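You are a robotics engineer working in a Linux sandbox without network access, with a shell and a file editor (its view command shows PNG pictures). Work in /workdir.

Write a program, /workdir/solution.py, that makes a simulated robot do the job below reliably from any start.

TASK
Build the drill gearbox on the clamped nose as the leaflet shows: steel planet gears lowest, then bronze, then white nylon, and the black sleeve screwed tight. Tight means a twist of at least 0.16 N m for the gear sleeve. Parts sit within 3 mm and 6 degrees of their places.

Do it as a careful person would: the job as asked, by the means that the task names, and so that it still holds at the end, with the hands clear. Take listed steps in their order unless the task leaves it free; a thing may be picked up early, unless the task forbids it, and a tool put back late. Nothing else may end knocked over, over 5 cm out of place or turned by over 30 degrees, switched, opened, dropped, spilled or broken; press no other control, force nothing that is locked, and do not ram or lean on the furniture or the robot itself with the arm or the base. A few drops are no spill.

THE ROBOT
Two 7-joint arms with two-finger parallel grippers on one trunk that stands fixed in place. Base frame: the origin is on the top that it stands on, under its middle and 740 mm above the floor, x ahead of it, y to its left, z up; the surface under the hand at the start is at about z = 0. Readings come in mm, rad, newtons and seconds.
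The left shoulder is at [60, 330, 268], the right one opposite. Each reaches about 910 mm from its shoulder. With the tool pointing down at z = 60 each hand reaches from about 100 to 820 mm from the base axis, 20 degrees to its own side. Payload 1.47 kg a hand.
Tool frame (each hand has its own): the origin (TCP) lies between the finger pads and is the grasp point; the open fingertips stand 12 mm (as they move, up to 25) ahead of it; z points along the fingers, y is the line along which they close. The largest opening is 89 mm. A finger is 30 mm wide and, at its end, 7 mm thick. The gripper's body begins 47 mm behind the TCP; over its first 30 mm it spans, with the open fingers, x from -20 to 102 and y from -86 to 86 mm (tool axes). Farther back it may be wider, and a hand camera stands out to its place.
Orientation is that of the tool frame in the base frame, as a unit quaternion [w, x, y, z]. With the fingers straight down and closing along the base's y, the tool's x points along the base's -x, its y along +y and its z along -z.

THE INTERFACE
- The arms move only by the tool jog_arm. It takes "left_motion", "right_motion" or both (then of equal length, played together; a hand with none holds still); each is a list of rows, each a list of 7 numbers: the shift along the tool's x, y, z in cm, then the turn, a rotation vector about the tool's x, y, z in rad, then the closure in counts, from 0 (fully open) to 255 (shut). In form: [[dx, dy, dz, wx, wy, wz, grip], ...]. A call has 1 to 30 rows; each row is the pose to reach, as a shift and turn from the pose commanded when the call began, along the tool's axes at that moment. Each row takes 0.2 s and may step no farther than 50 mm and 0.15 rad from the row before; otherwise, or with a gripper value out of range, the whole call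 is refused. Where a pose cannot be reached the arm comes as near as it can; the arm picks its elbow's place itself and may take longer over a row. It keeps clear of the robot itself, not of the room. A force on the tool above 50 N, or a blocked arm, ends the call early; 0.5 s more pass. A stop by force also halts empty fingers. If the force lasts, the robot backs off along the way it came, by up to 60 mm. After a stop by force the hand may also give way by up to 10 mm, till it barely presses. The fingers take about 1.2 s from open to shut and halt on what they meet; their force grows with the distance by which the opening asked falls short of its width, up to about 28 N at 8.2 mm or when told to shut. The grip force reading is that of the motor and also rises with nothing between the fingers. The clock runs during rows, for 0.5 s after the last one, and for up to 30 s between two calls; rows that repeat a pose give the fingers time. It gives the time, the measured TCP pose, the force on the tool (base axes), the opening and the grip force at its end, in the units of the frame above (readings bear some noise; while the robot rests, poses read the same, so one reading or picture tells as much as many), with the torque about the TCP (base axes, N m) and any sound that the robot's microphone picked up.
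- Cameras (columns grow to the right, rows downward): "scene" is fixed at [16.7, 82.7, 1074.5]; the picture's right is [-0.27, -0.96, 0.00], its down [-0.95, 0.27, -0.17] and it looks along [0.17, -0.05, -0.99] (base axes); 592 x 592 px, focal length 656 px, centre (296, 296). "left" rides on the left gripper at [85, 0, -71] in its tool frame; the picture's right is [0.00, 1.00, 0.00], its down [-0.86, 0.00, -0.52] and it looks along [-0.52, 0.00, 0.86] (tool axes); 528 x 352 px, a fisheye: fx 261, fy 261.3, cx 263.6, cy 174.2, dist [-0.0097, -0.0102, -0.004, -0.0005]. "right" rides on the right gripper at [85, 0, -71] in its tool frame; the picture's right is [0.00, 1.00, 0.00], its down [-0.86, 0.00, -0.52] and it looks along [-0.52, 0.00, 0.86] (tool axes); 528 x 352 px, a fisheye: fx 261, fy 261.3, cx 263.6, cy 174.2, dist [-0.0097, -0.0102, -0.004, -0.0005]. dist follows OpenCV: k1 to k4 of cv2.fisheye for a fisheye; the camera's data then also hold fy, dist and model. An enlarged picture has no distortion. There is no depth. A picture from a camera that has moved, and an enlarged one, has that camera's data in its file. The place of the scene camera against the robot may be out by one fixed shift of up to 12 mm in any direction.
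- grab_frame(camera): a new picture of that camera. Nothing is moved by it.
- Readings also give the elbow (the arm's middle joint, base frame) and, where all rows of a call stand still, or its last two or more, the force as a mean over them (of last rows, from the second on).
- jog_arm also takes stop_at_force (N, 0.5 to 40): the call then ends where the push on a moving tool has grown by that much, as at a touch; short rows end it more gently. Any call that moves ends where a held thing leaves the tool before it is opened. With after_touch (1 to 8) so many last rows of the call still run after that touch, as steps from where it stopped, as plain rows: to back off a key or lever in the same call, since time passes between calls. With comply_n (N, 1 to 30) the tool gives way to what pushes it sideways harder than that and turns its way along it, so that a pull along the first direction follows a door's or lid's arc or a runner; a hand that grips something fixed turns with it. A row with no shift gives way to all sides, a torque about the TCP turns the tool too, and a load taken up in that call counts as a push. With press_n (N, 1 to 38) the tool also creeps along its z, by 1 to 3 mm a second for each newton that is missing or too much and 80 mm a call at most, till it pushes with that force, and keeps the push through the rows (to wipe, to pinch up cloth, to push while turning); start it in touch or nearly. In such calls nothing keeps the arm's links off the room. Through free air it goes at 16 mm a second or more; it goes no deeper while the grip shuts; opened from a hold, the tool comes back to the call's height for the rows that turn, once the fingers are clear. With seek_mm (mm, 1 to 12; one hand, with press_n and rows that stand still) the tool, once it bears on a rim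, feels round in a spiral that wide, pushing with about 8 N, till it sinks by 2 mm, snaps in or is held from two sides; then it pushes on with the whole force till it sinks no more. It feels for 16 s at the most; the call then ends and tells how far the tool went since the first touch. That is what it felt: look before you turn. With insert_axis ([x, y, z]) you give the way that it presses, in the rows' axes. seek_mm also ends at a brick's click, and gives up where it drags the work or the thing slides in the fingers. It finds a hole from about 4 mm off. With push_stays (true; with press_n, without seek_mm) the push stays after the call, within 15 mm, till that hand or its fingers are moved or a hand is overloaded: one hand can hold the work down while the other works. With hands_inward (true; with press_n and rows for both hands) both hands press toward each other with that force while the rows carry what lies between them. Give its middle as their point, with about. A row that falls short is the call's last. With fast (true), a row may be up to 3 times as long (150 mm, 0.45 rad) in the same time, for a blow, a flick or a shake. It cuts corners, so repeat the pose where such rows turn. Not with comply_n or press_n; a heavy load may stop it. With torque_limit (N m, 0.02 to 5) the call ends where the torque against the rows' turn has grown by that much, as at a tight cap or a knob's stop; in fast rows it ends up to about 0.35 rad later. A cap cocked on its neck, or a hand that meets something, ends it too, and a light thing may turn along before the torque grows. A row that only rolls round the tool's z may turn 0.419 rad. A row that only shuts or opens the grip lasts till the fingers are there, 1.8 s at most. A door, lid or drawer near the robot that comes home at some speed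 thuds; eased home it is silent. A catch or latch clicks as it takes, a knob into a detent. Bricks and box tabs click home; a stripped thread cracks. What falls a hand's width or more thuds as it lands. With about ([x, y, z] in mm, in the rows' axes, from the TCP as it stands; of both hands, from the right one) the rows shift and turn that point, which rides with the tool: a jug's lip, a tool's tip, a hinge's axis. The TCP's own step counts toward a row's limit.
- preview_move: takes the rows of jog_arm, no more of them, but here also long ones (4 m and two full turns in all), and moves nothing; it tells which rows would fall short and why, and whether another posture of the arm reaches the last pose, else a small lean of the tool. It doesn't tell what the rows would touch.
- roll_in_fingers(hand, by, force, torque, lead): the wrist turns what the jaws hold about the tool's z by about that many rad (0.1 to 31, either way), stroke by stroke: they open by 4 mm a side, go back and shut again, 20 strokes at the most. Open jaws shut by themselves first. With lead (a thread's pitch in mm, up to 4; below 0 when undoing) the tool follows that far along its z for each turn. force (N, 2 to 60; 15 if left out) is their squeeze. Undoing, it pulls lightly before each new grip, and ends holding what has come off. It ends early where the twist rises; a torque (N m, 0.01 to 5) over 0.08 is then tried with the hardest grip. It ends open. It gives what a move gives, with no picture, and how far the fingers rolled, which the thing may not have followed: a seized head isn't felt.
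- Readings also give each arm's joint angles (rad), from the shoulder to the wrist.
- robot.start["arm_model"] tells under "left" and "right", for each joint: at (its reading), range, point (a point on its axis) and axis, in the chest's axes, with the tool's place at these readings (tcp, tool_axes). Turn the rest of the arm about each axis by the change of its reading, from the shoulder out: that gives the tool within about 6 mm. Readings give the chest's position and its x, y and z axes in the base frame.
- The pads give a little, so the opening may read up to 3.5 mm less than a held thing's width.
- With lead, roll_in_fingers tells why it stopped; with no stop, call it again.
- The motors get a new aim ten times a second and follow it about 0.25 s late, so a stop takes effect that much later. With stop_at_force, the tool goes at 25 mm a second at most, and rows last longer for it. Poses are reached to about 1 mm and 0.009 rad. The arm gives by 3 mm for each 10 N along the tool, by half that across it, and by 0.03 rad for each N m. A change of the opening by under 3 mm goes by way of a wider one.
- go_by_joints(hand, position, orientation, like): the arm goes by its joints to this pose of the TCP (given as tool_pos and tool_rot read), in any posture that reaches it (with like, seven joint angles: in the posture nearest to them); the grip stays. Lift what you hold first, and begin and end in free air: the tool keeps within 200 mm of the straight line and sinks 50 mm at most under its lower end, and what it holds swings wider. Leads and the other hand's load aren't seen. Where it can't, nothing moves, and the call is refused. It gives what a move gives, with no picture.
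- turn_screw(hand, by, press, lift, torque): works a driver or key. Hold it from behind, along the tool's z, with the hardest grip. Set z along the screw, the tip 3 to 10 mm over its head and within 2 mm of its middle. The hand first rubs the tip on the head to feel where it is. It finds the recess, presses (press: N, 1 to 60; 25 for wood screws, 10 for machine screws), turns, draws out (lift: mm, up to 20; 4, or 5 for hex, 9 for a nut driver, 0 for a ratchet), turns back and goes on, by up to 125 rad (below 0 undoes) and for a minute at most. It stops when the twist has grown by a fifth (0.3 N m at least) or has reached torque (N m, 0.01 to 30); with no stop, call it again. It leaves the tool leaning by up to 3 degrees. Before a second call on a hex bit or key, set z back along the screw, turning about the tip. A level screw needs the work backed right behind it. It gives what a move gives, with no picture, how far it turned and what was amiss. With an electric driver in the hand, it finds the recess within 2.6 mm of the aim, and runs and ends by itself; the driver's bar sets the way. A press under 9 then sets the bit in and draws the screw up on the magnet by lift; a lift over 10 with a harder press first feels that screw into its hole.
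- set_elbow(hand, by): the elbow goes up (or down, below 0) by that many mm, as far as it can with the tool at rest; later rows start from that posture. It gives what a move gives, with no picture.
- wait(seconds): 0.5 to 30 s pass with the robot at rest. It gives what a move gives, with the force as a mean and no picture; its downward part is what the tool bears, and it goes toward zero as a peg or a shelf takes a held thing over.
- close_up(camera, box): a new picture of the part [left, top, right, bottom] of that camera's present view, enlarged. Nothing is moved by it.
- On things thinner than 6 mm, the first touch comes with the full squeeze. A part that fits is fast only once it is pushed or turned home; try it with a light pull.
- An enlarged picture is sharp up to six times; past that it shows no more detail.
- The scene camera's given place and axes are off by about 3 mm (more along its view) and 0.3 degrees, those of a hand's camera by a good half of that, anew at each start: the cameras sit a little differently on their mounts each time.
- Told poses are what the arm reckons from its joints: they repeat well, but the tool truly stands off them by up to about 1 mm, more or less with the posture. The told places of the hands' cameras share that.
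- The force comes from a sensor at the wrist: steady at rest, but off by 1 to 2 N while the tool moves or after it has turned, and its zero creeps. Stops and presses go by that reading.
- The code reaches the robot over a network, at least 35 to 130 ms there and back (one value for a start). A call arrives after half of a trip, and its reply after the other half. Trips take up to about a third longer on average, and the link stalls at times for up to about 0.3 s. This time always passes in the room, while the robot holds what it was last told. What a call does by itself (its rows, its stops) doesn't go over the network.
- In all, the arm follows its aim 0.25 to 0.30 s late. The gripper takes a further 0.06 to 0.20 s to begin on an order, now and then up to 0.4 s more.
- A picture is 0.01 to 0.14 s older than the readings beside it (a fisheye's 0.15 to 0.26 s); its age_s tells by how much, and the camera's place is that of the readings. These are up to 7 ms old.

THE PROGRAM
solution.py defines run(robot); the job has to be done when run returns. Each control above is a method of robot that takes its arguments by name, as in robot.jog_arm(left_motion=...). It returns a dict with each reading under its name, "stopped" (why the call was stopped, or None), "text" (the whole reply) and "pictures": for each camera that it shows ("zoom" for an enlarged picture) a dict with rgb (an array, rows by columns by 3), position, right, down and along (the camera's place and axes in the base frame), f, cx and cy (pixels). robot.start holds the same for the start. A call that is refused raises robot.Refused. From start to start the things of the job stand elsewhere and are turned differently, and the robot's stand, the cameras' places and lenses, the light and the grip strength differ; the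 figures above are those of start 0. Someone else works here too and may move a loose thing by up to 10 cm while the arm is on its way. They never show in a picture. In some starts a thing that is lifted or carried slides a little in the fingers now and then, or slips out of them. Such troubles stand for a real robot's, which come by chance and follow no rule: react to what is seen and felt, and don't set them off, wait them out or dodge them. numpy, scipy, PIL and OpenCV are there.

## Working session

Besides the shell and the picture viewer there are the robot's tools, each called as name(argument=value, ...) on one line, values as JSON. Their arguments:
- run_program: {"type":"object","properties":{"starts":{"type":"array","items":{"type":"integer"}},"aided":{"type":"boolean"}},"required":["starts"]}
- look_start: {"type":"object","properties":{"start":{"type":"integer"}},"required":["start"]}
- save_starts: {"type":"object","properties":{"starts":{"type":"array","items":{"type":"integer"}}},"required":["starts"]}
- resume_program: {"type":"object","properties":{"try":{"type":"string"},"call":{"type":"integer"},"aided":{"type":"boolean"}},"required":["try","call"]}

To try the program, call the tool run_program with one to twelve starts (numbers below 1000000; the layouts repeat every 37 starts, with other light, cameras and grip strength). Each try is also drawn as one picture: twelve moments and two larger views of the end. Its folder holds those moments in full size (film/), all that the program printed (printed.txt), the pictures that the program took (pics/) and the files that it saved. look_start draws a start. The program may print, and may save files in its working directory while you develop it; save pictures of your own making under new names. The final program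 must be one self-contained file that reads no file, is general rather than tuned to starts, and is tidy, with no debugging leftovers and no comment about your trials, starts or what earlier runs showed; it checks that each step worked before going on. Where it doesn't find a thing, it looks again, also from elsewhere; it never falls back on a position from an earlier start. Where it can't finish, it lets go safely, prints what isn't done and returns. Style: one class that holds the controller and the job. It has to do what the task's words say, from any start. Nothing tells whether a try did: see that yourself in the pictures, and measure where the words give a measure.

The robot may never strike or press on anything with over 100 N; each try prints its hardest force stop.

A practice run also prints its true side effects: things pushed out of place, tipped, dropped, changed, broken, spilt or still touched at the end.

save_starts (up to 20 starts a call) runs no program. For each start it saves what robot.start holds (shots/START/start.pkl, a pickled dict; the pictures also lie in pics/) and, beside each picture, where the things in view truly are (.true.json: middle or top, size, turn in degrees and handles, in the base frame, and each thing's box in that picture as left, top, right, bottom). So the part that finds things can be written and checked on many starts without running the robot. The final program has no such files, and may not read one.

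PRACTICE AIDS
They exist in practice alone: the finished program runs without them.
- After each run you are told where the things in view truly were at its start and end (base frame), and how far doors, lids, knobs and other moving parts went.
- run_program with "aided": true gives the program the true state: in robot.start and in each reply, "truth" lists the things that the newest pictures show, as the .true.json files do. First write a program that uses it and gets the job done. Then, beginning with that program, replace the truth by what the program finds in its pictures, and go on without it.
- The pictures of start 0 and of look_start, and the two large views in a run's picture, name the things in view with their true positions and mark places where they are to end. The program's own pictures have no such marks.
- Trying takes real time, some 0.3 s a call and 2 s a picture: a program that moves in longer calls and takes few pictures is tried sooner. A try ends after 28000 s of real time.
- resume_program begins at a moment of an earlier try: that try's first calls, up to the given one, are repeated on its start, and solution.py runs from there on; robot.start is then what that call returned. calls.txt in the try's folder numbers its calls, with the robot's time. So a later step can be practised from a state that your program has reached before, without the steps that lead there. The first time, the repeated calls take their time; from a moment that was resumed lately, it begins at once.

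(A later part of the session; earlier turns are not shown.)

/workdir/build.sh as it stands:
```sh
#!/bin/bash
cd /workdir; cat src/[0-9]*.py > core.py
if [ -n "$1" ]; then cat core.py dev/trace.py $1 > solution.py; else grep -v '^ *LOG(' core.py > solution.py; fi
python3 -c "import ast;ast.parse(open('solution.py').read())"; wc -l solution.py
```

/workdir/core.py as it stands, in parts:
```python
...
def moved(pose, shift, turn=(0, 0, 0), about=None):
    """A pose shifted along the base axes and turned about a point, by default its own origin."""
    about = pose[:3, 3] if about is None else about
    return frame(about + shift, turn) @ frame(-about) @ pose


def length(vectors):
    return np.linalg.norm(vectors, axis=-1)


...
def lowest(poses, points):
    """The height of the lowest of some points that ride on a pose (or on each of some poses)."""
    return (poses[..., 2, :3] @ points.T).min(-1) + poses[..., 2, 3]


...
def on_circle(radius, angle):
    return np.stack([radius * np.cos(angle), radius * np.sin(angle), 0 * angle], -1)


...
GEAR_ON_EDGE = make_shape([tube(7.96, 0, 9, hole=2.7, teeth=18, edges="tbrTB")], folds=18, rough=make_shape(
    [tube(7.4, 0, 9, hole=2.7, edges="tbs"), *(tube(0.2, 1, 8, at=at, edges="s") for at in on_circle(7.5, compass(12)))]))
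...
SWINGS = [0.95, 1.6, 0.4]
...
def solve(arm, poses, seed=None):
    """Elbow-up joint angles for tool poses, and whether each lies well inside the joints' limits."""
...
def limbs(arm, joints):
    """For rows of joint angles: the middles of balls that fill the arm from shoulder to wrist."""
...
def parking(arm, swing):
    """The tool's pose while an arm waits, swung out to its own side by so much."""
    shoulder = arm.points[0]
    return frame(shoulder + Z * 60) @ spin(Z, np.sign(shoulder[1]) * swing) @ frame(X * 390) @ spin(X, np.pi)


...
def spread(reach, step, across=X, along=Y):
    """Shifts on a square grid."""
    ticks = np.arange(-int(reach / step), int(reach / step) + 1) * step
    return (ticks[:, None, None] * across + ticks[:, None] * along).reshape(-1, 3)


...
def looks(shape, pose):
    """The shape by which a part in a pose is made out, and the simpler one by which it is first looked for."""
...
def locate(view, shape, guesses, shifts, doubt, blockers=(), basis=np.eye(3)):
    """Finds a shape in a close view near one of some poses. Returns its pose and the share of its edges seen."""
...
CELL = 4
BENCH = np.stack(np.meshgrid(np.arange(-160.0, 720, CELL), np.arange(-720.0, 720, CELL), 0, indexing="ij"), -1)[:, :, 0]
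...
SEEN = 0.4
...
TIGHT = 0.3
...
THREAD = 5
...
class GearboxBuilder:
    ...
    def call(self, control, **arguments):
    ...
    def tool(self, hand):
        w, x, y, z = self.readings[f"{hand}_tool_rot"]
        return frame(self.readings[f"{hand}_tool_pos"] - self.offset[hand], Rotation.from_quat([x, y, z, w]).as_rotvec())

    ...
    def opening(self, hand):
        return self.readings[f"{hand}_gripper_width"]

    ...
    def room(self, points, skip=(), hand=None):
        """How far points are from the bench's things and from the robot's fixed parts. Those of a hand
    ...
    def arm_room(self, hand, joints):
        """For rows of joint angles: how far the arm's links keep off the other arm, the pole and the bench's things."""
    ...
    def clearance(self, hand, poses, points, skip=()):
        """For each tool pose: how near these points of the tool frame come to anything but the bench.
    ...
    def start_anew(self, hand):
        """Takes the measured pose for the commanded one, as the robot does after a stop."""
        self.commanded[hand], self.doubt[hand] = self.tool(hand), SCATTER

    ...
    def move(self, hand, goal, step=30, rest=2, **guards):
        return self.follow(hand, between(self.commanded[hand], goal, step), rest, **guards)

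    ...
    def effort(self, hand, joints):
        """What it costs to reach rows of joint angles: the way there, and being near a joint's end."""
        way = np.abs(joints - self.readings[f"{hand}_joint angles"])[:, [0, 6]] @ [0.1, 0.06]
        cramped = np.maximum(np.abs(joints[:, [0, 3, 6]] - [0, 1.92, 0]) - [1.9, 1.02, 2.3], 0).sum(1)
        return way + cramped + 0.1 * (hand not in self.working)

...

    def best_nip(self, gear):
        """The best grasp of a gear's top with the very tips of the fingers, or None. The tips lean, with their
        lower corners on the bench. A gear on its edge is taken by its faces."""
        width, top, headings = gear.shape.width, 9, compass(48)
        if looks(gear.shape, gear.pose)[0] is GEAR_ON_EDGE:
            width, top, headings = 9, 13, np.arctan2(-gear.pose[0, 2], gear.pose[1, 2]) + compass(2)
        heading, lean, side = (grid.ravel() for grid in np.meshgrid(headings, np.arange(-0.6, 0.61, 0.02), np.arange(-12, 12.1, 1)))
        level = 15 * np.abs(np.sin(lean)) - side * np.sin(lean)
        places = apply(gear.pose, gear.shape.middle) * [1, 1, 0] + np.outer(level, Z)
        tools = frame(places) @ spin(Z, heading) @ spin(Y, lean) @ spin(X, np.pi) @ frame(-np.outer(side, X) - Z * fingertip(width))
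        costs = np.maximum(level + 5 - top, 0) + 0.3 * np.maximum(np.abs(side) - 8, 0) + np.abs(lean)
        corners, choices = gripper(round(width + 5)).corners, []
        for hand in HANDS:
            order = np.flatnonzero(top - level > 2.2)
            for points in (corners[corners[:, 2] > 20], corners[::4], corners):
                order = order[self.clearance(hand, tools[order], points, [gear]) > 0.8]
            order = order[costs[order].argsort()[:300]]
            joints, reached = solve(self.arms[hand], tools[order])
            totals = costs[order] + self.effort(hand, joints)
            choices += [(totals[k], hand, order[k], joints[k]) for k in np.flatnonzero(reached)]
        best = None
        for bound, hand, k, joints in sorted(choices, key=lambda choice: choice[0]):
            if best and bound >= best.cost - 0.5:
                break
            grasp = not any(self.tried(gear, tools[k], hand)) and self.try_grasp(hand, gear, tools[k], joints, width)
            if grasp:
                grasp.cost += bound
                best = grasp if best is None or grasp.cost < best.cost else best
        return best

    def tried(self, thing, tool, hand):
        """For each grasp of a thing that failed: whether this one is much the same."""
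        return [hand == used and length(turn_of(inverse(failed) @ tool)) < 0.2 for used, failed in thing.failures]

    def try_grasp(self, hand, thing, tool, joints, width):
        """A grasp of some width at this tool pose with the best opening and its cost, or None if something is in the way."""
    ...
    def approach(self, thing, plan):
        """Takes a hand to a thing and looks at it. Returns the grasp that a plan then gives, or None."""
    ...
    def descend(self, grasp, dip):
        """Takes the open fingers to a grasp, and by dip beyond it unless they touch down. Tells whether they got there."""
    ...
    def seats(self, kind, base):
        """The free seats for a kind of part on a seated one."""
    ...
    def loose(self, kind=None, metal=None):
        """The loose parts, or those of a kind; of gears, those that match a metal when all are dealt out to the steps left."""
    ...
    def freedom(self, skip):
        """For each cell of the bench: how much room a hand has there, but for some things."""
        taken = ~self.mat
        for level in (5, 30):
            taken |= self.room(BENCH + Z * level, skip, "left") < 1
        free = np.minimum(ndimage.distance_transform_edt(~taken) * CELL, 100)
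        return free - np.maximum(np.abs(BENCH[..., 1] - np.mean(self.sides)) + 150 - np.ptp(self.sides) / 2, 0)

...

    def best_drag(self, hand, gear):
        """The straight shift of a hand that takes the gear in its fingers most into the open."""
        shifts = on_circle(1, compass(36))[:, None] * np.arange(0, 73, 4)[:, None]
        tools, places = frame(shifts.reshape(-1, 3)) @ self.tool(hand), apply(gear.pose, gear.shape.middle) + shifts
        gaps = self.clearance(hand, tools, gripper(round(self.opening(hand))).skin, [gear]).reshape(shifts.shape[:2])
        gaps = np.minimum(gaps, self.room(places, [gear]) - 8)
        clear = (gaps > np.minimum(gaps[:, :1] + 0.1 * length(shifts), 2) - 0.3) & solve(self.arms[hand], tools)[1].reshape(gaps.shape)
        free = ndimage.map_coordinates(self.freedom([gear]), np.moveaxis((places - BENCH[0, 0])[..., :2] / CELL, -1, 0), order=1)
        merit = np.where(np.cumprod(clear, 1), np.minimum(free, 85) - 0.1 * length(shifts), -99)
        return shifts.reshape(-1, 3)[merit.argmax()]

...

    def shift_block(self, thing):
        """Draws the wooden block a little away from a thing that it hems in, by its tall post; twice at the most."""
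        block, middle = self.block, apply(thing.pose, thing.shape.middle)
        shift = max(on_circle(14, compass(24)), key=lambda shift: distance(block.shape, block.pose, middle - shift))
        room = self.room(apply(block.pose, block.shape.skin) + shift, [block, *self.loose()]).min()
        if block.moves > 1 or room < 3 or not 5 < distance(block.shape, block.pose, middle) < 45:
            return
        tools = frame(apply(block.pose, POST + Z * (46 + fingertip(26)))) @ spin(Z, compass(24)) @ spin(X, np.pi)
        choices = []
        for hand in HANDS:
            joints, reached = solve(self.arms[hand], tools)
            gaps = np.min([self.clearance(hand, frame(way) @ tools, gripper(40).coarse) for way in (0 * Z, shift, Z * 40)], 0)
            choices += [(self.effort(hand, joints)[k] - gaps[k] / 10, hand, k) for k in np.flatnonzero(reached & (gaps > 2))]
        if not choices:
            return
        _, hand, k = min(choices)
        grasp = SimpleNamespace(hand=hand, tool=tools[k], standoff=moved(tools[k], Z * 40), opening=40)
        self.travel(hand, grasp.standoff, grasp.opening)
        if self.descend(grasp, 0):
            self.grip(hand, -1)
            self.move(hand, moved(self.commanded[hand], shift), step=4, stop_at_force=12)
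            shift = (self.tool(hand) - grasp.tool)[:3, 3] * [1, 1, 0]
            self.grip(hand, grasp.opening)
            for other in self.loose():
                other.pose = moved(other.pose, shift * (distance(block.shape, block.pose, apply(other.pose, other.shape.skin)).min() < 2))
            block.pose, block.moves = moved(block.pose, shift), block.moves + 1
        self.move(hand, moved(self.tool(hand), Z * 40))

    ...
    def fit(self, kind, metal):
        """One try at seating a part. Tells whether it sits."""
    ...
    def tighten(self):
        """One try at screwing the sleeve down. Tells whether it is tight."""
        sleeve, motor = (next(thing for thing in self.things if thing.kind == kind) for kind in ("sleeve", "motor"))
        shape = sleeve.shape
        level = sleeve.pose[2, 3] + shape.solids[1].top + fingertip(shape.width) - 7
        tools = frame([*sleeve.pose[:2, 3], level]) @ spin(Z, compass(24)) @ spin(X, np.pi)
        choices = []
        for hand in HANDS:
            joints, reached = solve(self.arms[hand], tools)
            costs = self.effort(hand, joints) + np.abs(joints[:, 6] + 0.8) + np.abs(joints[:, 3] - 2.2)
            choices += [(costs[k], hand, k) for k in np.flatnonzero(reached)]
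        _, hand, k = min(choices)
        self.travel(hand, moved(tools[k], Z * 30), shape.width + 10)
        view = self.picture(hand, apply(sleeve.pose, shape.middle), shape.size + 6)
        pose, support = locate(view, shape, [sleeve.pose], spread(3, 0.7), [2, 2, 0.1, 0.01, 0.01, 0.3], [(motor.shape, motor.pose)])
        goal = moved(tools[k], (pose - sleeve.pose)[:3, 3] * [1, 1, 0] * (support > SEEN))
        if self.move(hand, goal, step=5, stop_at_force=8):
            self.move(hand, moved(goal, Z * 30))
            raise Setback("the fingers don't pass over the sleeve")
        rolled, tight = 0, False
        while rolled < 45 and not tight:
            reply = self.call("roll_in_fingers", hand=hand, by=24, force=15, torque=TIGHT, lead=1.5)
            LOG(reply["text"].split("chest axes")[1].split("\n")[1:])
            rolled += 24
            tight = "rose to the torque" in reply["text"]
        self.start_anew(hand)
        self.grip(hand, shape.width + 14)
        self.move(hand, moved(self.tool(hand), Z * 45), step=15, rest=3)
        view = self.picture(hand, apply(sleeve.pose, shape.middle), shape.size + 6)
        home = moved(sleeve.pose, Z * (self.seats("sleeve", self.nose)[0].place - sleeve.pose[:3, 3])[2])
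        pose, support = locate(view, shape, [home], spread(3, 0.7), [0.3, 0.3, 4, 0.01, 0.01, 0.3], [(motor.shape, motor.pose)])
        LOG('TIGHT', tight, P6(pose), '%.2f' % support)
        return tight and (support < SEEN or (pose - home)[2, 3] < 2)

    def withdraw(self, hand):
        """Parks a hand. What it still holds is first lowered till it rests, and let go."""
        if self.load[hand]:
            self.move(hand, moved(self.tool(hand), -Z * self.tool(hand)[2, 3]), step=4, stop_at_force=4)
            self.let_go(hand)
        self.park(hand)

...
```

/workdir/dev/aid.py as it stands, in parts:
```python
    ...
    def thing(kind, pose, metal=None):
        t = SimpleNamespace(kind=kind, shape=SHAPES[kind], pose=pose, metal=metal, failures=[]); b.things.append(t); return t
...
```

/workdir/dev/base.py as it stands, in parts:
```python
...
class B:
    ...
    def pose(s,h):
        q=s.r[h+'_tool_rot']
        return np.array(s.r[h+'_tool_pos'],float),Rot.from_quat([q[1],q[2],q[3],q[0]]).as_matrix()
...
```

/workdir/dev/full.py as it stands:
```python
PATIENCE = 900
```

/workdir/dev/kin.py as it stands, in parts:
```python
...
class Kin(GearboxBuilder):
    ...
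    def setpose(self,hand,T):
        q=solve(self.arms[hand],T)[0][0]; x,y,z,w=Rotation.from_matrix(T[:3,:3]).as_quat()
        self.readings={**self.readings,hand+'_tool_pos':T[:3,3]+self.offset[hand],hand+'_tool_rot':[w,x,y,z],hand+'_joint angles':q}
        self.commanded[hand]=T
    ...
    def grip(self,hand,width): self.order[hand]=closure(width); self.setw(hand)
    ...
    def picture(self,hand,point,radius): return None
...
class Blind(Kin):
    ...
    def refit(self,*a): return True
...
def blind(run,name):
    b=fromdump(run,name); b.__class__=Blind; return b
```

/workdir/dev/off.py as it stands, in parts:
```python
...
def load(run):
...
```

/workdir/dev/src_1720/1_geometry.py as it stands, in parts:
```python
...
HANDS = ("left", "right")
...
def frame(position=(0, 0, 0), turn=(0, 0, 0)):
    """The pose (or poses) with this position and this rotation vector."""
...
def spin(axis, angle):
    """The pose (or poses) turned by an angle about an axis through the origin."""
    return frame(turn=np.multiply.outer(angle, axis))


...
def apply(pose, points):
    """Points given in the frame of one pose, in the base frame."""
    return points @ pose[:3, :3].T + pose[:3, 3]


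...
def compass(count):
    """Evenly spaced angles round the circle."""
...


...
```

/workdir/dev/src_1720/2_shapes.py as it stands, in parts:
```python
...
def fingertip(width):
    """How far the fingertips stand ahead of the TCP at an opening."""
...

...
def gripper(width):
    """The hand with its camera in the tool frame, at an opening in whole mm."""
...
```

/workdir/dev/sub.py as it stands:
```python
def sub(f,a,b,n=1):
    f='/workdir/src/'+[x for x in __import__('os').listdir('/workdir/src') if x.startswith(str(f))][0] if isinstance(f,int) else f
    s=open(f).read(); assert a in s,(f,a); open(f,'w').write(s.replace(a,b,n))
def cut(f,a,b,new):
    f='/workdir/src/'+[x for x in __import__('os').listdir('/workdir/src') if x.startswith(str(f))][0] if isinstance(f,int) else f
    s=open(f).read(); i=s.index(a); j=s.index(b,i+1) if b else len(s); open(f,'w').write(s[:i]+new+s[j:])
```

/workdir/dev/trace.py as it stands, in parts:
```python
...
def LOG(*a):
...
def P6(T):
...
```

```bash
cd /workdir && cat > dev/ed.py <<'E'
from sub import *
cut(7,'    def best_nip(self','    def tried(self','''    def best_nip(self, thing):
        """The best grasp of a thing's top with the very tips of the fingers, or None. The tips lean, with their lower
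        corners on the bench, or over it where the thing is high. A gear on its edge is taken by its faces."""
        shape, axis = thing.shape, thing.pose[:3, 2]
        middle = apply(thing.pose, shape.middle if thing.kind == "gear" else Z * shape.hold)
        width, top, headings = shape.width, middle[2] + 4.5, compass(48)
        if thing.kind == "gear" and abs(axis[2]) < 0.4:
            width, top, headings = 9, 13, np.arctan2(-axis[0], axis[1]) + compass(2)
        elif abs(axis[2]) < 0.6:
            top, headings = middle[2] + 0.4 * width, np.arctan2(axis[1], axis[0]) + compass(2)
        grids = np.meshgrid(headings, np.arange(-0.6, 0.61, 0.02), np.arange(-12, 12.1, 1), np.arange(0, top - 12, 2) if top > 14 else 0)
        heading, lean, side, rise = (grid.ravel() for grid in grids)
        level = rise + 15 * np.abs(np.sin(lean)) - side * np.sin(lean) + 9 * (top > 14)
        places = middle * [1, 1, 0] + np.outer(level, Z)
        tools = frame(places) @ spin(Z, heading) @ spin(Y, lean) @ spin(X, np.pi) @ frame(-np.outer(side, X) - Z * fingertip(width))
        costs = np.maximum(level + 5 - top, 0) + 0.3 * np.maximum(np.abs(side) - 8, 0) + np.abs(lean)
        corners, choices = gripper(round(width + 5)).corners, []
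        for hand in HANDS:
            order = np.flatnonzero(top - level > 2.2)
            for points in (corners[corners[:, 2] > 20], corners[::4], corners):
                order = order[self.clearance(hand, tools[order], points, [thing]) > 0.8]
            order = order[costs[order].argsort()[:300]]
            joints, reached = solve(self.arms[hand], tools[order])
            totals = costs[order] + self.effort(hand, joints)
            choices += [(totals[k], hand, order[k], joints[k]) for k in np.flatnonzero(reached)]
        best = None
        for bound, hand, k, joints in sorted(choices, key=lambda choice: choice[0]):
            if best and bound >= best.cost - 0.5:
                break
            grasp = not any(self.tried(thing, tools[k], hand)) and self.try_grasp(hand, thing, tools[k], joints, width)
            if grasp:
                grasp.cost += bound
                best = grasp if best is None or grasp.cost < best.cost else best
        return best

''')
E
sed -n 1,60p src/2_shapes.py; sed -n 1,118p src/1_geometry.py | grep -E "^def |^[A-Z]"
```

```text
# ---------------------------------------------------------------- shapes

def tube(radius, bottom, top, hole=0.0, at=(0, 0), edges="tbs", teeth=0):
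    """An upright cylinder. Its edges that show: t(op), b(ottom), s(ides), r(ibs), and T and B of its hole."""
    wall = rim = on_circle(radius, compass(48))
    if teeth:
        angle = (compass(teeth)[:, None] + 2 * np.pi / teeth * np.array([-0.372, -0.155, 0.155, 0.372])).ravel()
        wall, rim = on_circle(radius - 0.8, angle), on_circle(radius - np.tile([1.6, 0, 0, 1.6], teeth), angle)
    rims = [rim, on_circle(hole, compass(48))] if hole else [rim]
    return SimpleNamespace(row=[*at[:2], (bottom + top) / 2, radius, radius, (top - bottom) / 2, radius, hole or -1e3],
                           wall=wall + [*at[:2], 0], rims=[rim + [*at[:2], 0] for rim in rims], bottom=bottom, top=top, edges=edges)


def brick(xs, ys, zs, edges="tbs"):
    """A box between these limits."""
    limits = np.sort([xs, ys, zs], axis=1)
    rim = np.array([[xs[i], ys[j], 0.0] for i, j in ((0, 0), (1, 0), (1, 1), (0, 1))])
    return SimpleNamespace(row=[*limits.mean(1), *np.ptp(limits, axis=1) / 2, 1e3, -1e3],
                           wall=rim, rims=[rim], bottom=limits[2, 0], top=limits[2, 1], edges=edges)


def trace(rim, spacing):
    """Evenly spaced points along a closed polygon, and its direction at each."""
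    sides = np.roll(rim, -1, 0) - rim
    ends = np.cumsum(length(sides))
    count = max(6, int(ends[-1] / spacing))
    along = (np.arange(count) + 0.5) * ends[-1] / count
    side = np.searchsorted(ends, along)
    direction = unit(sides)[side]
    return rim[side] + sides[side] - direction * (ends[side] - along)[:, None], direction


def skin(solids, spacing):
    """Points on the walls of solids."""
    points = []
    for solid in solids:
        rim = trace(solid.wall, spacing)[0]
        rim = np.vstack([rim, solid.wall]) if len(solid.wall) == 4 else rim
        levels = np.linspace(solid.bottom, solid.top, int((solid.top - solid.bottom) / spacing) + 2)
        points += [rim + Z * level for level in levels]
    return np.vstack(points)


def make_shape(solids, folds=0, rough=None, low=False, **facts):
    """A shape that looks the same so many times in a turn (0: it is round); rough is its look from afar.
    Parts may stand on one that is low."""
    points = skin(solids, 6)
    middle = Z * (points[:, 2].min() + points[:, 2].max()) / 2
    return SimpleNamespace(solids=solids, rows=np.array([solid.row for solid in solids]), skin=points,
                           folds=folds, rough=rough, low=low, traced={}, middle=middle, size=length(points - middle).max(), **facts)


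def distance(shape, pose, points):
    """How far points are from a shape at least; below 0 inside it."""
    rows = shape.rows
    local = apply(inverse(pose), points)[..., None, :] - rows[:, :3]
    beyond = np.abs(local) - rows[:, 3:6]
    box = length(np.maximum(beyond, 0)) + np.minimum(beyond.max(-1), 0)
    radial = length(local[..., :2])
    return np.maximum(box, np.maximum(radial - rows[:, 6], rows[:, 7] - radial)).min(-1)
The hand cameras survey the bench, and every part is found by matching the edges of its shape.
Each part is then gripped, measured in the fingers, lowered onto its place under a force guard
X, Y, Z = np.eye(3)
HANDS = ("left", "right")
Setback = RuntimeError
TROUBLES = (Setback, ValueError, LookupError)
def frame(position=(0, 0, 0), turn=(0, 0, 0)):
def spin(axis, angle):
def inverse(pose):
def apply(pose, points):
def turn_of(pose):
def moved(pose, shift, turn=(0, 0, 0), about=None):
def length(vectors):
def unit(vectors):
def wrap(angle):
def tilt_of(pose):
def leaning(pose, other):
def alike(pose, other, shift, turn):
def lowest(poses, points):
def among(thing, things):
def compass(count):
def on_circle(radius, angle):
def between(start, end, step=40, swing=0.13):
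```

```bash
cd /workdir && cat > dev/ed.py <<'E'
from sub import *
cut(7,'    def best_nip(self','    def tried(self','''    def best_nip(self, thing):
        """The best grasp of a gear's top, or that of a thing on its side, with the very tips of the fingers; or None.
        The tips lean, with their lower corners as low as they can be. A gear on its edge is taken by its faces."""
        shape, axis = thing.shape, thing.pose[:3, 2]
        middle = apply(thing.pose, shape.middle if thing.kind == "gear" else Z * shape.hold)
        width, top, headings = shape.width, 9, compass(48)
        if thing.kind != "gear":
            top, headings = middle[2] + 0.42 * width, np.arctan2(axis[1], axis[0]) + compass(2)
        elif looks(shape, thing.pose)[0] is GEAR_ON_EDGE:
            width, top, headings = 9, 13, np.arctan2(-axis[0], axis[1]) + compass(2)
        grids = np.meshgrid(headings, np.arange(-0.6, 0.61, 0.02), np.arange(-12, 12.1, 1), np.arange(0, top - 8, 2))
        heading, lean, side, rise = (grid.ravel() for grid in grids)
        level = rise + 15 * np.abs(np.sin(lean)) - side * np.sin(lean)
        places = middle * [1, 1, 0] + np.outer(level, Z)
        tools = frame(places) @ spin(Z, heading) @ spin(Y, lean) @ spin(X, np.pi) @ frame(-np.outer(side, X) - Z * fingertip(width))
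        costs = np.maximum(level + 5 - top, 0) + 0.3 * np.maximum(np.abs(side) - 8, 0) + np.abs(lean) + 0.05 * rise
        ranked = np.flatnonzero(top - level > 2.2)
        ranked = ranked[costs[ranked].argsort()]
        corners, choices = gripper(round(width + 5)).corners, []
        for hand in HANDS:
            for order in np.array_split(ranked, 20):
                for points in (corners[corners[:, 2] > 20], corners[::4], corners):
                    order = order[self.clearance(hand, tools[order], points, [thing]) > 0.8]
                joints, reached = solve(self.arms[hand], tools[order[:300]])
                totals = costs[order[:300]] + self.effort(hand, joints)
                choices += [(totals[k], hand, order[k], joints[k]) for k in np.flatnonzero(reached)]
                if sum(choice[1] == hand for choice in choices) > 200:
                    break
        best = None
        for bound, hand, k, joints in sorted(choices, key=lambda choice: choice[0]):
            if best and bound >= best.cost - 0.5:
                break
            grasp = not any(self.tried(thing, tools[k], hand)) and self.try_grasp(hand, thing, tools[k], joints, width)
            if grasp:
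                grasp.cost += bound
                best = grasp if best is None or grasp.cost < best.cost else best
        return best

''')
cut(9,'    def best_drag(self','    def shift_block(self','''    def best_drag(self, hand, thing):
        """The straight shift of a hand that takes the thing in its fingers most into the open.
        All but gears just lie between the fingers, and are rolled by them."""
        ways = on_circle(1, compass(36))
        ways = ways[(np.abs(ways @ self.tool(hand)[:3, 1]) > 0.9) | (thing.kind == "gear")]
        shifts = ways[:, None] * np.arange(0, 73, 4)[:, None]
        tools, places = frame(shifts.reshape(-1, 3)) @ self.tool(hand), apply(thing.pose, thing.shape.middle) + shifts
        gaps = self.clearance(hand, tools, gripper(round(self.opening(hand))).skin, [thing])
        carried = self.clearance(None, frame(shifts.reshape(-1, 3)) @ thing.pose, thing.shape.skin, [thing]) - 1
        gaps = np.stack([gaps, carried]).reshape(2, *shifts.shape[:2])
        clear = (gaps > np.minimum(gaps[..., :1] + 0.1 * length(shifts), 2) - 0.3).all(0)
        clear &= solve(self.arms[hand], tools)[1].reshape(clear.shape)
        free = ndimage.map_coordinates(self.freedom([thing]), np.moveaxis((places - BENCH[0, 0])[..., :2] / CELL, -1, 0), order=1)
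        merit = np.where(np.cumprod(clear, 1), np.minimum(free, 85) - 0.1 * length(shifts), -99)
        return shifts.reshape(-1, 3)[merit.argmax()]

    def draw_out(self, thing):
        """Nips a gear, or a thing on its side, that can't be gripped and draws it over the mat into the open.
        The squeeze is light, or it would pop out. Tells whether that was tried."""
        drawable = (thing.kind == "gear" or abs(thing.pose[2, 2]) < 0.4) and lowest(thing.pose, thing.shape.skin) < 4
        grasp = drawable and self.approach(thing, self.best_nip)
        if not grasp:
            return False
        hand, shift = grasp.hand, 0 * Z
        if self.descend(grasp, 2 * (thing.kind == "gear")):
            self.grip(hand, grasp.width - 2)
            start = self.tool(hand)
            self.move(hand, moved(self.commanded[hand], self.best_drag(hand, thing) + 0.7 * Z), step=6, stop_at_force=8)
            shift = (self.tool(hand) - start)[:3, 3] * [1, 1, 0]
            self.grip(hand, grasp.opening)
        self.move(hand, moved(grasp.standoff, shift), step=12, rest=3)
        before, thing.pose = thing.pose, moved(thing.pose, shift)
        if not self.refit(hand, thing, 9):
            thing.pose = before
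        drawn = length((thing.pose - before)[:3, 3]) > 4
        thing.failures = [] if drawn else [*thing.failures, (hand, grasp.tool)]
        return True

''')
# tightening
cut(9,'        level = sleeve.pose[2, 3] + shape.solids[1].top','        tools = frame([*sleeve.pose','''        home = moved(sleeve.pose, Z * (self.seats("sleeve", self.nose)[0].place - sleeve.pose[:3, 3])[2])
        level = max(sleeve.pose[2, 3] - 7, home[2, 3] - 5) + shape.solids[1].top + fingertip(shape.width)
''')
cut(9,'        rolled, tight = 0, False','    def withdraw(','''        tight = False
        for _ in range(2):
            if not tight:
                text = self.call("roll_in_fingers", hand=hand, by=24, force=15, torque=TIGHT, lead=1.5)["text"]
                LOG(text.split("chest axes")[1].split("\\n")[1:])
                tight = "rose to the torque" in text
        self.start_anew(hand)
        self.grip(hand, shape.width + 14)
        self.move(hand, moved(self.tool(hand), Z * 45), step=15, rest=3)
        view = self.picture(hand, apply(sleeve.pose, shape.middle), shape.size + 6)
        pose, support = locate(view, shape, [home], spread(3, 0.7), [0.3, 0.3, 4, 0.01, 0.01, 0.3], [(motor.shape, motor.pose)])
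        LOG('TIGHT', tight, P6(pose), '%.2f' % support)
        sleeve.pose = moved(home, Z * np.clip((pose - home)[2, 3] - 1.5, 0, THREAD) * (support > SEEN))
        return tight and (sleeve.pose - home)[2, 3] < 2.2

''')
E
./py ed.py; ./build.sh dev/full.py; cat > dev/z4.py <<'E'
from kin import *
b=blind('070_start113','s14')
m=b.loose('motor')[0]
t=time.time(); g=b.best_nip(m); print(g and (g.hand,g.cost,P6(g.tool),g.opening),time.time()-t)
print(b.draw_out(m),P6(m.pose),time.time()-t)
for i in range(4):
    if b.fit('motor',None): print('OK',i); break
b=blind('069_start88','s07')
m=min(b.loose('gear'),key=lambda g:length(g.pose[:2,3]-[78,-255]))
t=time.time(); g=b.best_nip(m); print(g and (g.hand,g.cost,P6(g.tool),g.opening),time.time()-t)
m=max(b.loose('gear'),key=lambda g:length(g.pose[:2,3]-[78,-255]))
t=time.time(); g=b.best_nip(m); print(g and (g.hand,g.cost,P6(g.tool),g.opening),time.time()-t)
E
./py z4.py
```

```text
2163 solution.py
None 2.2335119247436523
False [145.02 -403.35 25.55|tilt 95.4 yaw 72.9] 4.448596715927124
Traceback (most recent call last):
  File "/workdir/dev/z4.py", line 7, in <module>
    if b.fit('motor',None): print('OK',i); break
       ~~~~~^^^^^^^^^^^^^^
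  File "/workdir/core.py", line 1998, in fit
    self.make_way(things[0])
    ~~~~~~~~~~~~~^^^^^^^^^^^
  File "/workdir/core.py", line 1917, in make_way
    raise Setback(f"the {thing.kind} can't be reached")
RuntimeError: the motor can't be reached
```

```bash
cd /workdir && cat > dev/ed.py <<'E'
from sub import *
sub(7,'''        width, top, headings = shape.width, 9, compass(48)
        if thing.kind != "gear":
            top, headings = middle[2] + 0.42 * width, np.arctan2(axis[1], axis[0]) + compass(2)
''','''        width, top, headings, rises = shape.width, 9, compass(48), 0
        if thing.kind != "gear":
            top, headings = middle[2] + 0.42 * width, np.arctan2(axis[1], axis[0]) + compass(2)
            rises = np.arange(0, top, 1.5)
''')
sub(7,"np.arange(0, top - 8, 2))","rises)")
E
./py ed.py; ./build.sh dev/full.py; ./py z4.py 2>&1 | tail -30
```

```text
2164 solution.py
('right', np.float64(3.4662108141572094), '[136.25 -455.34 56.53|tilt 159.4 yaw 80.4]', 47.0) 11.81868863105774
True [145.02 -403.35 25.55|tilt 95.4 yaw 72.9] 36.93560838699341
None 14.531567573547363
('left', np.float64(0.1057877736764487), '[392.29 -253.14 25.38|tilt 180.0 yaw -120.0]', 23.0) 5.596508502960205
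```

```bash
cd /workdir && cat > dev/z4.py <<'E'
from kin import *
b=blind('070_start113','s14')
m=b.loose('motor')[0]
g=b.best_nip(m); hand=g.hand; thing=m; self=b
b.setpose(hand,g.tool); b.grip(hand,36)
ways = on_circle(1, compass(36))
ways = ways[(np.abs(ways @ self.tool(hand)[:3, 1]) > 0.9) | (thing.kind == "gear")]
shifts = ways[:, None] * np.arange(0, 73, 4)[:, None]
tools, places = frame(shifts.reshape(-1, 3)) @ self.tool(hand), apply(thing.pose, thing.shape.middle) + shifts
gaps = self.clearance(hand, tools, gripper(round(self.opening(hand))).skin, [thing]).reshape(shifts.shape[:2])
carried = self.clearance(None, frame(shifts.reshape(-1, 3)) @ thing.pose, thing.shape.skin, [thing]).reshape(shifts.shape[:2]) - 1
free = ndimage.map_coordinates(self.freedom([thing]), np.moveaxis((places - BENCH[0, 0])[..., :2] / CELL, -1, 0), order=1)
ok=solve(self.arms[hand], tools)[1].reshape(gaps.shape)
for k in range(len(ways)):
    if ways[k,0]<0: print(ways[k],'\n',gaps[k,:12].round(1),'\n',carried[k,:12].round(1),'\n',free[k,:12].round(),ok[k,:12]*1)
b=blind('069_start88','s07')
m=min(b.loose('gear'),key=lambda g:length(g.pose[:2,3]-[78,-255])); print(P6(m.pose))
m.pose[:2,3]=[78.4,-255.4]
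t=time.time(); g=b.best_nip(m); print(g and (g.hand,g.cost,P6(g.tool),g.opening),time.time()-t)
E
./py z4.py 2>&1 | tail -30
```

```text
[-0.87  0.5   0.  ] 
 [  0.4   0.4   3.2  -0.7  -1.8  -1.8  -4.3  -6.1  -6.1  -6.1  -8.4 -10.4] 
 [-0.4  3.1  6.5 10.2 14.1 16.2 12.7  9.8  6.7  3.9  1.5 -1.2] 
 [21. 25. 29. 33. 37. 41. 43. 40. 37. 34. 31. 28.] [1 0 0 0 0 0 0 0 0 0 0 0]
[-0.94  0.34  0.  ] 
 [ 0.4  0.4  3.6 -0.  -1.8 -1.8 -2.1 -5.1 -6.1 -6.1 -6.1 -6.1] 
 [-0.4  3.3  7.1 10.9 14.7 18.2 15.2 12.3 10.1  7.3  4.7  3.3] 
 [21. 26. 29. 33. 37. 41. 45. 44. 41. 39. 36. 34.] [1 0 0 0 0 0 0 0 0 0 0 0]
[-0.98  0.17  0.  ] 
 [ 0.4  0.5  4.1  1.1 -1.8 -1.8 -1.8 -1.8 -3.7 -5.7 -6.1 -6.1] 
 [-0.4  3.5  7.2 11.2 15.1 19.1 18.3 16.1 13.9 12.4 10.5  8.7] 
 [21. 26. 30. 34. 38. 42. 45. 48. 46. 44. 42. 41.] [1 0 0 0 0 0 0 0 0 0 0 0]
[-1.  0.  0.] 
 [ 0.4  0.5  4.2  2.5 -0.1 -1.8 -1.8 -1.8 -1.8 -1.8 -1.8 -1.8] 
 [-0.4  3.2  6.9 10.8 14.8 18.7 21.9 20.4 19.  17.7 17.  16. ] 
 [21. 25. 29. 33. 37. 41. 45. 49. 50. 50. 49. 49.] [1 0 0 0 0 0 0 0 0 0 0 0]
[-0.98 -0.17  0.  ] 
 [ 0.4  0.5  4.1  4.2  2.2  0.5 -1.  -1.8 -1.8 -1.8 -1.8 -1.8] 
 [-0.4  2.8  6.5 10.5 14.2 17.8 21.2 23.5 24.4 23.9 23.6 23.1] 
 [21. 25. 29. 33. 37. 40. 43. 46. 47. 46. 44. 43.] [1 0 0 0 0 0 0 0 0 0 0 0]
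[78.95 -253.98 0.05|tilt 0.4 yaw 7.8]
None 12.910072326660156
```

```bash
cd /workdir && cat > dev/ed.py <<'E'
from sub import *
sub(7,'''        """The best grasp of a gear's top, or that of a thing on its side, with the very tips of the fingers; or None.
        The tips lean, with their lower corners as low as they can be. A gear on its edge is taken by its faces."""
''','''        """The best grasp of a gear's top, or that of a thing on its side, with the very tips of the fingers, from which
        the hand can start for the open; or None. The tips lean, with their lower corners as low as they can be.
        A gear on its edge is taken by its faces."""
''')
sub(7,'''        corners, choices = gripper(round(width + 5)).corners, []
''','''        corners, choices = gripper(round(width + 5)).corners, []
        starts = frame(on_circle(0.5 * width, compass(24)))
        start = starts[self.clearance(None, starts @ thing.pose, shape.skin, [thing]).argmax()]
''')
sub(7,'''                joints, reached = solve(self.arms[hand], tools[order[:300]])
                totals = costs[order[:300]] + self.effort(hand, joints)
''','''                order = order[self.clearance(hand, start @ tools[order], corners, [thing]) > 0.8][:300]
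                joints, reached = solve(self.arms[hand], tools[order])
                reached &= solve(self.arms[hand], start @ tools[order], joints)[1]
                totals = costs[order] + self.effort(hand, joints)
''')
E
./py ed.py; ./build.sh dev/full.py; cat > dev/z4.py <<'E'
from kin import *
b=blind('070_start113','s14')
m=b.loose('motor')[0]
for sw in (0,1,2):
    for h in HANDS: b.parked[h]=limbs(b.arms[h],solve(b.arms[h],parking(b.arms[h],SWINGS[sw]))[0])[0]
    t=time.time(); g=b.best_nip(m); print(g and (g.hand,g.cost,P6(g.tool),g.tool[:3,2],g.opening),time.time()-t)
    if g:
        b.setpose(g.hand,g.tool); b.grip(g.hand,36); print(b.best_drag(g.hand,m))
b=blind('069_start88','s07')
m=min(b.loose('gear'),key=lambda g:length(g.pose[:2,3]-[78,-255])); print(P6(m.pose))
m.pose[:2,3]=[78.4,-255.4]
for sw in (0,1,2):
    for h in HANDS: b.parked[h]=limbs(b.arms[h],solve(b.arms[h],parking(b.arms[h],SWINGS[sw]))[0])[0]
    t=time.time(); g=b.best_nip(m); print(g and (g.hand,g.cost,P6(g.tool),g.tool[:3,2],g.opening),time.time()-t)
E
./py z4.py 2>&1 | tail -30
```

```text
2169 solution.py
None 20.207916021347046
None 19.060327768325806
None 21.90255618095398
[78.95 -253.98 0.05|tilt 0.4 yaw 7.8]
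None 11.216336727142334
None 10.291827201843262
None 11.217416286468506
```

```bash
cd /workdir && cat > dev/z4.py <<'E'
from kin import *
b=blind('070_start113','s14')
m=b.loose('motor')[0]; axis=m.pose[:3,2]; middle=apply(m.pose,Z*50); print(middle)
for head in np.arctan2(axis[1], axis[0]) + compass(2):
  for lean in (-.8,-.6,-.45,-.3,0,.3,.45,.6,.8):
    side=12*np.sign(lean); level=29.5+15*abs(np.sin(lean))-side*np.sin(lean)
    T=frame(middle*[1,1,0]+Z*level)@spin(Z,head)@spin(Y,lean)@spin(X,np.pi)@frame(-side*X-Z*fingertip(38))
    for hand in HANDS:
        o=[]
        for sh in (0,-19):
            T2=frame(X*sh)@T; pts=apply(T2,gripper(43).corners); g=b.room(pts,[m],hand); q,ok=solve(b.arms[hand],T2)
            o.append('%5.1f %s %d %s %.0f'%(g.min(),pts[g.argmin()].round(),ok[0],q[0,[0,1,3,4,5,6]].round(2),b.arm_room(hand,q)[0]))
        print(hand[0],'%.1f %5.2f'%(head,lean),*o)
E
./py z4.py 2>&1 | tail -40; python3 - <<'E'
import pickle
d=pickle.load(open('/workdir/shots/2/start.pkl','rb')); print(d['arm_model']['right']['range'])
E
```

```text
[ 136.74 -452.43   20.83]
l -1.7 -0.80 -34.7 [ 105. -328.  118.] 0 [ 1.51  0.97  1.33  1.24  0.17 -1.4 ] -29 -39.0 [ 100. -326.  114.] 0 [ 1.54  0.97  1.34  1.25  0.15 -1.39] -23
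r -1.7 -0.80 -34.7 [ 105. -328.  118.] 0 [ 0.5  -1.27  3.45 -0.6   1.53  2.45] 65 -39.0 [ 100. -326.  114.] 0 [ 0.73 -1.72  3.53 -0.5   1.98  2.43] 64
l -1.7 -0.60 -38.4 [ 119. -302.  264.] 1 [ 1.47  0.99  1.26  0.47  0.34 -0.68] -47 -47.2 [ 100. -302.  264.] 1 [ 1.49  0.98  1.28  0.45  0.32 -0.63] -42
r -1.7 -0.60 -19.3 [  98. -369.  106.] 0 [ 0.22 -1.7   3.49 -0.51  1.63  2.01] 91 -24.0 [  79. -369.  106.] 0 [ 0.31 -1.71  3.47 -0.49  1.74  2.07] 92
l -1.7 -0.45 -21.2 [ 140. -310.  267.] 1 [ 1.45  1.07  1.05  0.22  0.6  -0.44] -76 -31.7 [ 121. -310.  267.] 1 [ 1.48  1.06  1.07  0.2   0.58 -0.41] -73
r -1.7 -0.45  -9.1 [  96. -381.  116.] 0 [-0.16 -1.88  3.49 -0.4   1.58  1.59] 120 -25.2 [  86. -342.  185.] 0 [-0.08 -2.42  3.56 -0.42  2.06  1.49] 126
l -1.7 -0.30   0.7 [ 101. -366.  199.] 0 [ 1.45  1.32  0.53  0.1   1.01 -0.33] -63 -11.6 [  82. -366.  199.] 1 [ 1.48  1.28  0.61  0.09  0.97 -0.3 ] -73
r -1.7 -0.30   0.7 [ 101. -366.  199.] 0 [-0.52 -2.32  3.56 -0.27  1.81  1.15] 180 -11.6 [  82. -366.  199.] 0 [-0.66 -1.99  3.48 -0.25  1.56  1.07] 134
l -1.7  0.00   2.0 [ 159. -448.   30.] 0 [ 1.47  1.21  0.66  0.    1.25 -0.26] -59   8.2 [ 150. -443.   30.] 0 [ 1.5   1.21  0.66  0.    1.25 -0.24] -66
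r -1.7  0.00   2.0 [ 159. -448.   30.] 0 [-1.01 -1.31  3.37  0.    1.08  0.73] 23   8.2 [ 150. -443.   30.] 0 [-1.13 -1.52  3.41  0.    1.25  0.61] -4
l -1.7  0.30   2.0 [ 159. -459.   30.] 0 [ 1.49  1.21  0.61 -0.05  1.55 -0.2 ] -61  10.7 [ 148. -454.   32.] 0 [ 1.51  1.21  0.61 -0.05  1.55 -0.18] -71
r -1.7  0.30   2.0 [ 159. -459.   30.] 0 [-1.2  -0.72  3.15  0.18  0.98  0.41] 97  10.7 [ 148. -454.   32.] 0 [-1.3  -0.76  3.17  0.15  1.01  0.34] 91
l -1.7  0.45   2.0 [ 160. -459.   30.] 0 [ 1.5   1.21  0.6  -0.06  1.66 -0.17] -66  11.1 [ 148. -455.   33.] 0 [ 1.52  1.21  0.6  -0.06  1.67 -0.15] -76
r -1.7  0.45   2.0 [ 160. -459.   30.] 1 [-1.28 -0.48  3.03  0.23  1.02  0.3 ] 159  11.1 [ 148. -455.   33.] 1 [-1.37 -0.5   3.04  0.18  1.04  0.24] 157
l -1.7  0.60   1.9 [ 160. -459.   30.] 0 [ 1.51  1.21  0.6  -0.07  1.76 -0.14] -72  11.1 [ 147. -460.   30.] 0 [ 1.53  1.21  0.6  -0.07  1.76 -0.12] -80
r -1.7  0.60   1.9 [ 160. -459.   30.] 1 [-1.34 -0.28  2.91  0.25  1.09  0.22] 217  11.1 [ 147. -460.   30.] 1 [-1.42 -0.29  2.92  0.2   1.1   0.18] 215
l -1.7  0.80   1.8 [ 160. -459.   30.] 0 [ 1.51  1.21  0.6  -0.08  1.86 -0.1 ] -78  11.1 [ 147. -460.   30.] 0 [ 1.53  1.21  0.6  -0.07  1.86 -0.09] -85
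r -1.7  0.80   1.8 [ 160. -459.   30.] 1 [-1.4  -0.03  2.74  0.26  1.21  0.15] 270  11.1 [ 147. -460.   30.] 1 [-1.47 -0.04  2.75  0.21  1.22  0.12] 267
l 1.4 -0.80   1.8 [ 164. -459.   30.] 0 [ 1.51  1.21  0.6  -0.08  1.86  3.04] -78  11.1 [ 147. -460.   30.] 0 [ 1.53  1.21  0.6  -0.07  1.86  3.05] -85
r 1.4 -0.80   1.8 [ 164. -459.   30.] 0 [-1.4  -0.03  2.74  0.26  1.21 -2.99] 270  11.1 [ 147. -460.   30.] 0 [-1.47 -0.04  2.75  0.21  1.22 -3.02] 267
l 1.4 -0.60   1.9 [ 164. -460.   30.] 0 [ 1.51  1.21  0.6  -0.07  1.76  3.01] -72  11.1 [ 147. -460.   30.] 0 [ 1.53  1.21  0.6  -0.07  1.76  3.02] -81
r 1.4 -0.60   1.9 [ 164. -460.   30.] 0 [-1.34 -0.28  2.91  0.25  1.09 -2.93] 217  11.1 [ 147. -460.   30.] 0 [-1.42 -0.29  2.92  0.2   1.1  -2.97] 215
l 1.4 -0.45   2.0 [ 164. -460.   30.] 0 [ 1.5   1.21  0.6  -0.06  1.66  2.97] -66   5.8 [ 114. -385.  158.] 0 [ 1.52  1.21  0.6  -0.06  1.67  2.99] -76
r 1.4 -0.45   2.0 [ 164. -460.   30.] 0 [-1.28 -0.48  3.03  0.23  1.02 -2.85] 159   5.8 [ 114. -385.  158.] 0 [-1.37 -0.5   3.04  0.18  1.03 -2.9 ] 157
l 1.4 -0.30   2.0 [ 164. -460.   30.] 0 [ 1.49  1.21  0.61 -0.05  1.55  2.94] -61  -5.8 [ 117. -367.  147.] 0 [ 1.51  1.21  0.61 -0.05  1.55  2.96] -71
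r 1.4 -0.30   2.0 [ 164. -460.   30.] 0 [-1.2  -0.72  3.15  0.18  0.98 -2.73] 97  -5.8 [ 117. -367.  147.] 0 [-1.3  -0.76  3.17  0.15  1.01 -2.8 ] 92
l 1.4  0.00   0.3 [ 139. -348.  116.] 0 [1.47 1.21 0.66 0.   1.25 2.88] -59 -17.6 [ 120. -348.  116.] 0 [1.5  1.21 0.66 0.   1.25 2.9 ] -66
r 1.4  0.00   0.3 [ 139. -348.  116.] 0 [-1.01 -1.31  3.37  0.    1.08 -2.42] 23 -17.6 [ 120. -348.  116.] 0 [-1.13 -1.52  3.41  0.    1.25 -2.53] -4
l 1.4  0.30  -0.2 [ 141. -340.   86.] 0 [1.45 1.31 0.54 0.1  1.   2.82] -64 -19.0 [ 122. -339.   86.] 0 [1.48 1.27 0.61 0.09 0.97 2.84] -73
r 1.4  0.30  -0.2 [ 141. -340.   86.] 0 [-0.52 -2.32  3.56 -0.27  1.81 -1.99] 180 -19.0 [ 122. -339.   86.] 0 [-0.66 -2.    3.48 -0.24  1.57 -2.07] 135
l 1.4  0.45 -21.2 [ 140. -310.  267.] 1 [1.45 1.07 1.05 0.22 0.6  2.7 ] -76 -31.7 [ 121. -310.  267.] 1 [1.48 1.06 1.07 0.2  0.58 2.74] -73
r 1.4  0.45  -9.1 [  96. -381.  116.] 0 [-0.16 -1.88  3.49 -0.4   1.57 -1.55] 120 -25.2 [  86. -342.  185.] 0 [-0.09 -2.4   3.56 -0.42  2.04 -1.65] 125
l 1.4  0.60 -38.4 [ 119. -302.  264.] 1 [1.47 0.99 1.26 0.47 0.34 2.46] -46 -47.2 [ 100. -302.  264.] 1 [1.49 0.98 1.28 0.45 0.32 2.51] -42
r 1.4  0.60 -19.3 [  98. -369.  106.] 0 [ 0.22 -1.7   3.49 -0.51  1.63 -1.14] 91 -24.0 [  79. -369.  106.] 0 [ 0.32 -1.75  3.47 -0.48  1.76 -1.08] 91
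l 1.4  0.80 -34.7 [ 105. -328.  118.] 0 [1.51 0.97 1.33 1.24 0.17 1.74] -29 -39.0 [ 100. -326.  114.] 0 [1.54 0.97 1.34 1.25 0.15 1.75] -23
r 1.4  0.80 -34.7 [ 105. -328.  118.] 0 [ 0.5  -1.27  3.45 -0.6   1.53 -0.7 ] 65 -39.0 [ 100. -326.  114.] 0 [ 0.73 -1.72  3.53 -0.5   1.97 -0.71] 64
[[-3.05433, 3.05433], [-2.02458, 2.05949], [-3.05433, 3.05433], [-0.05236, 3.15905], [-3.05433, 3.05433], [-1.65806, 3.10669], [-3.05433, 3.05433]]
```

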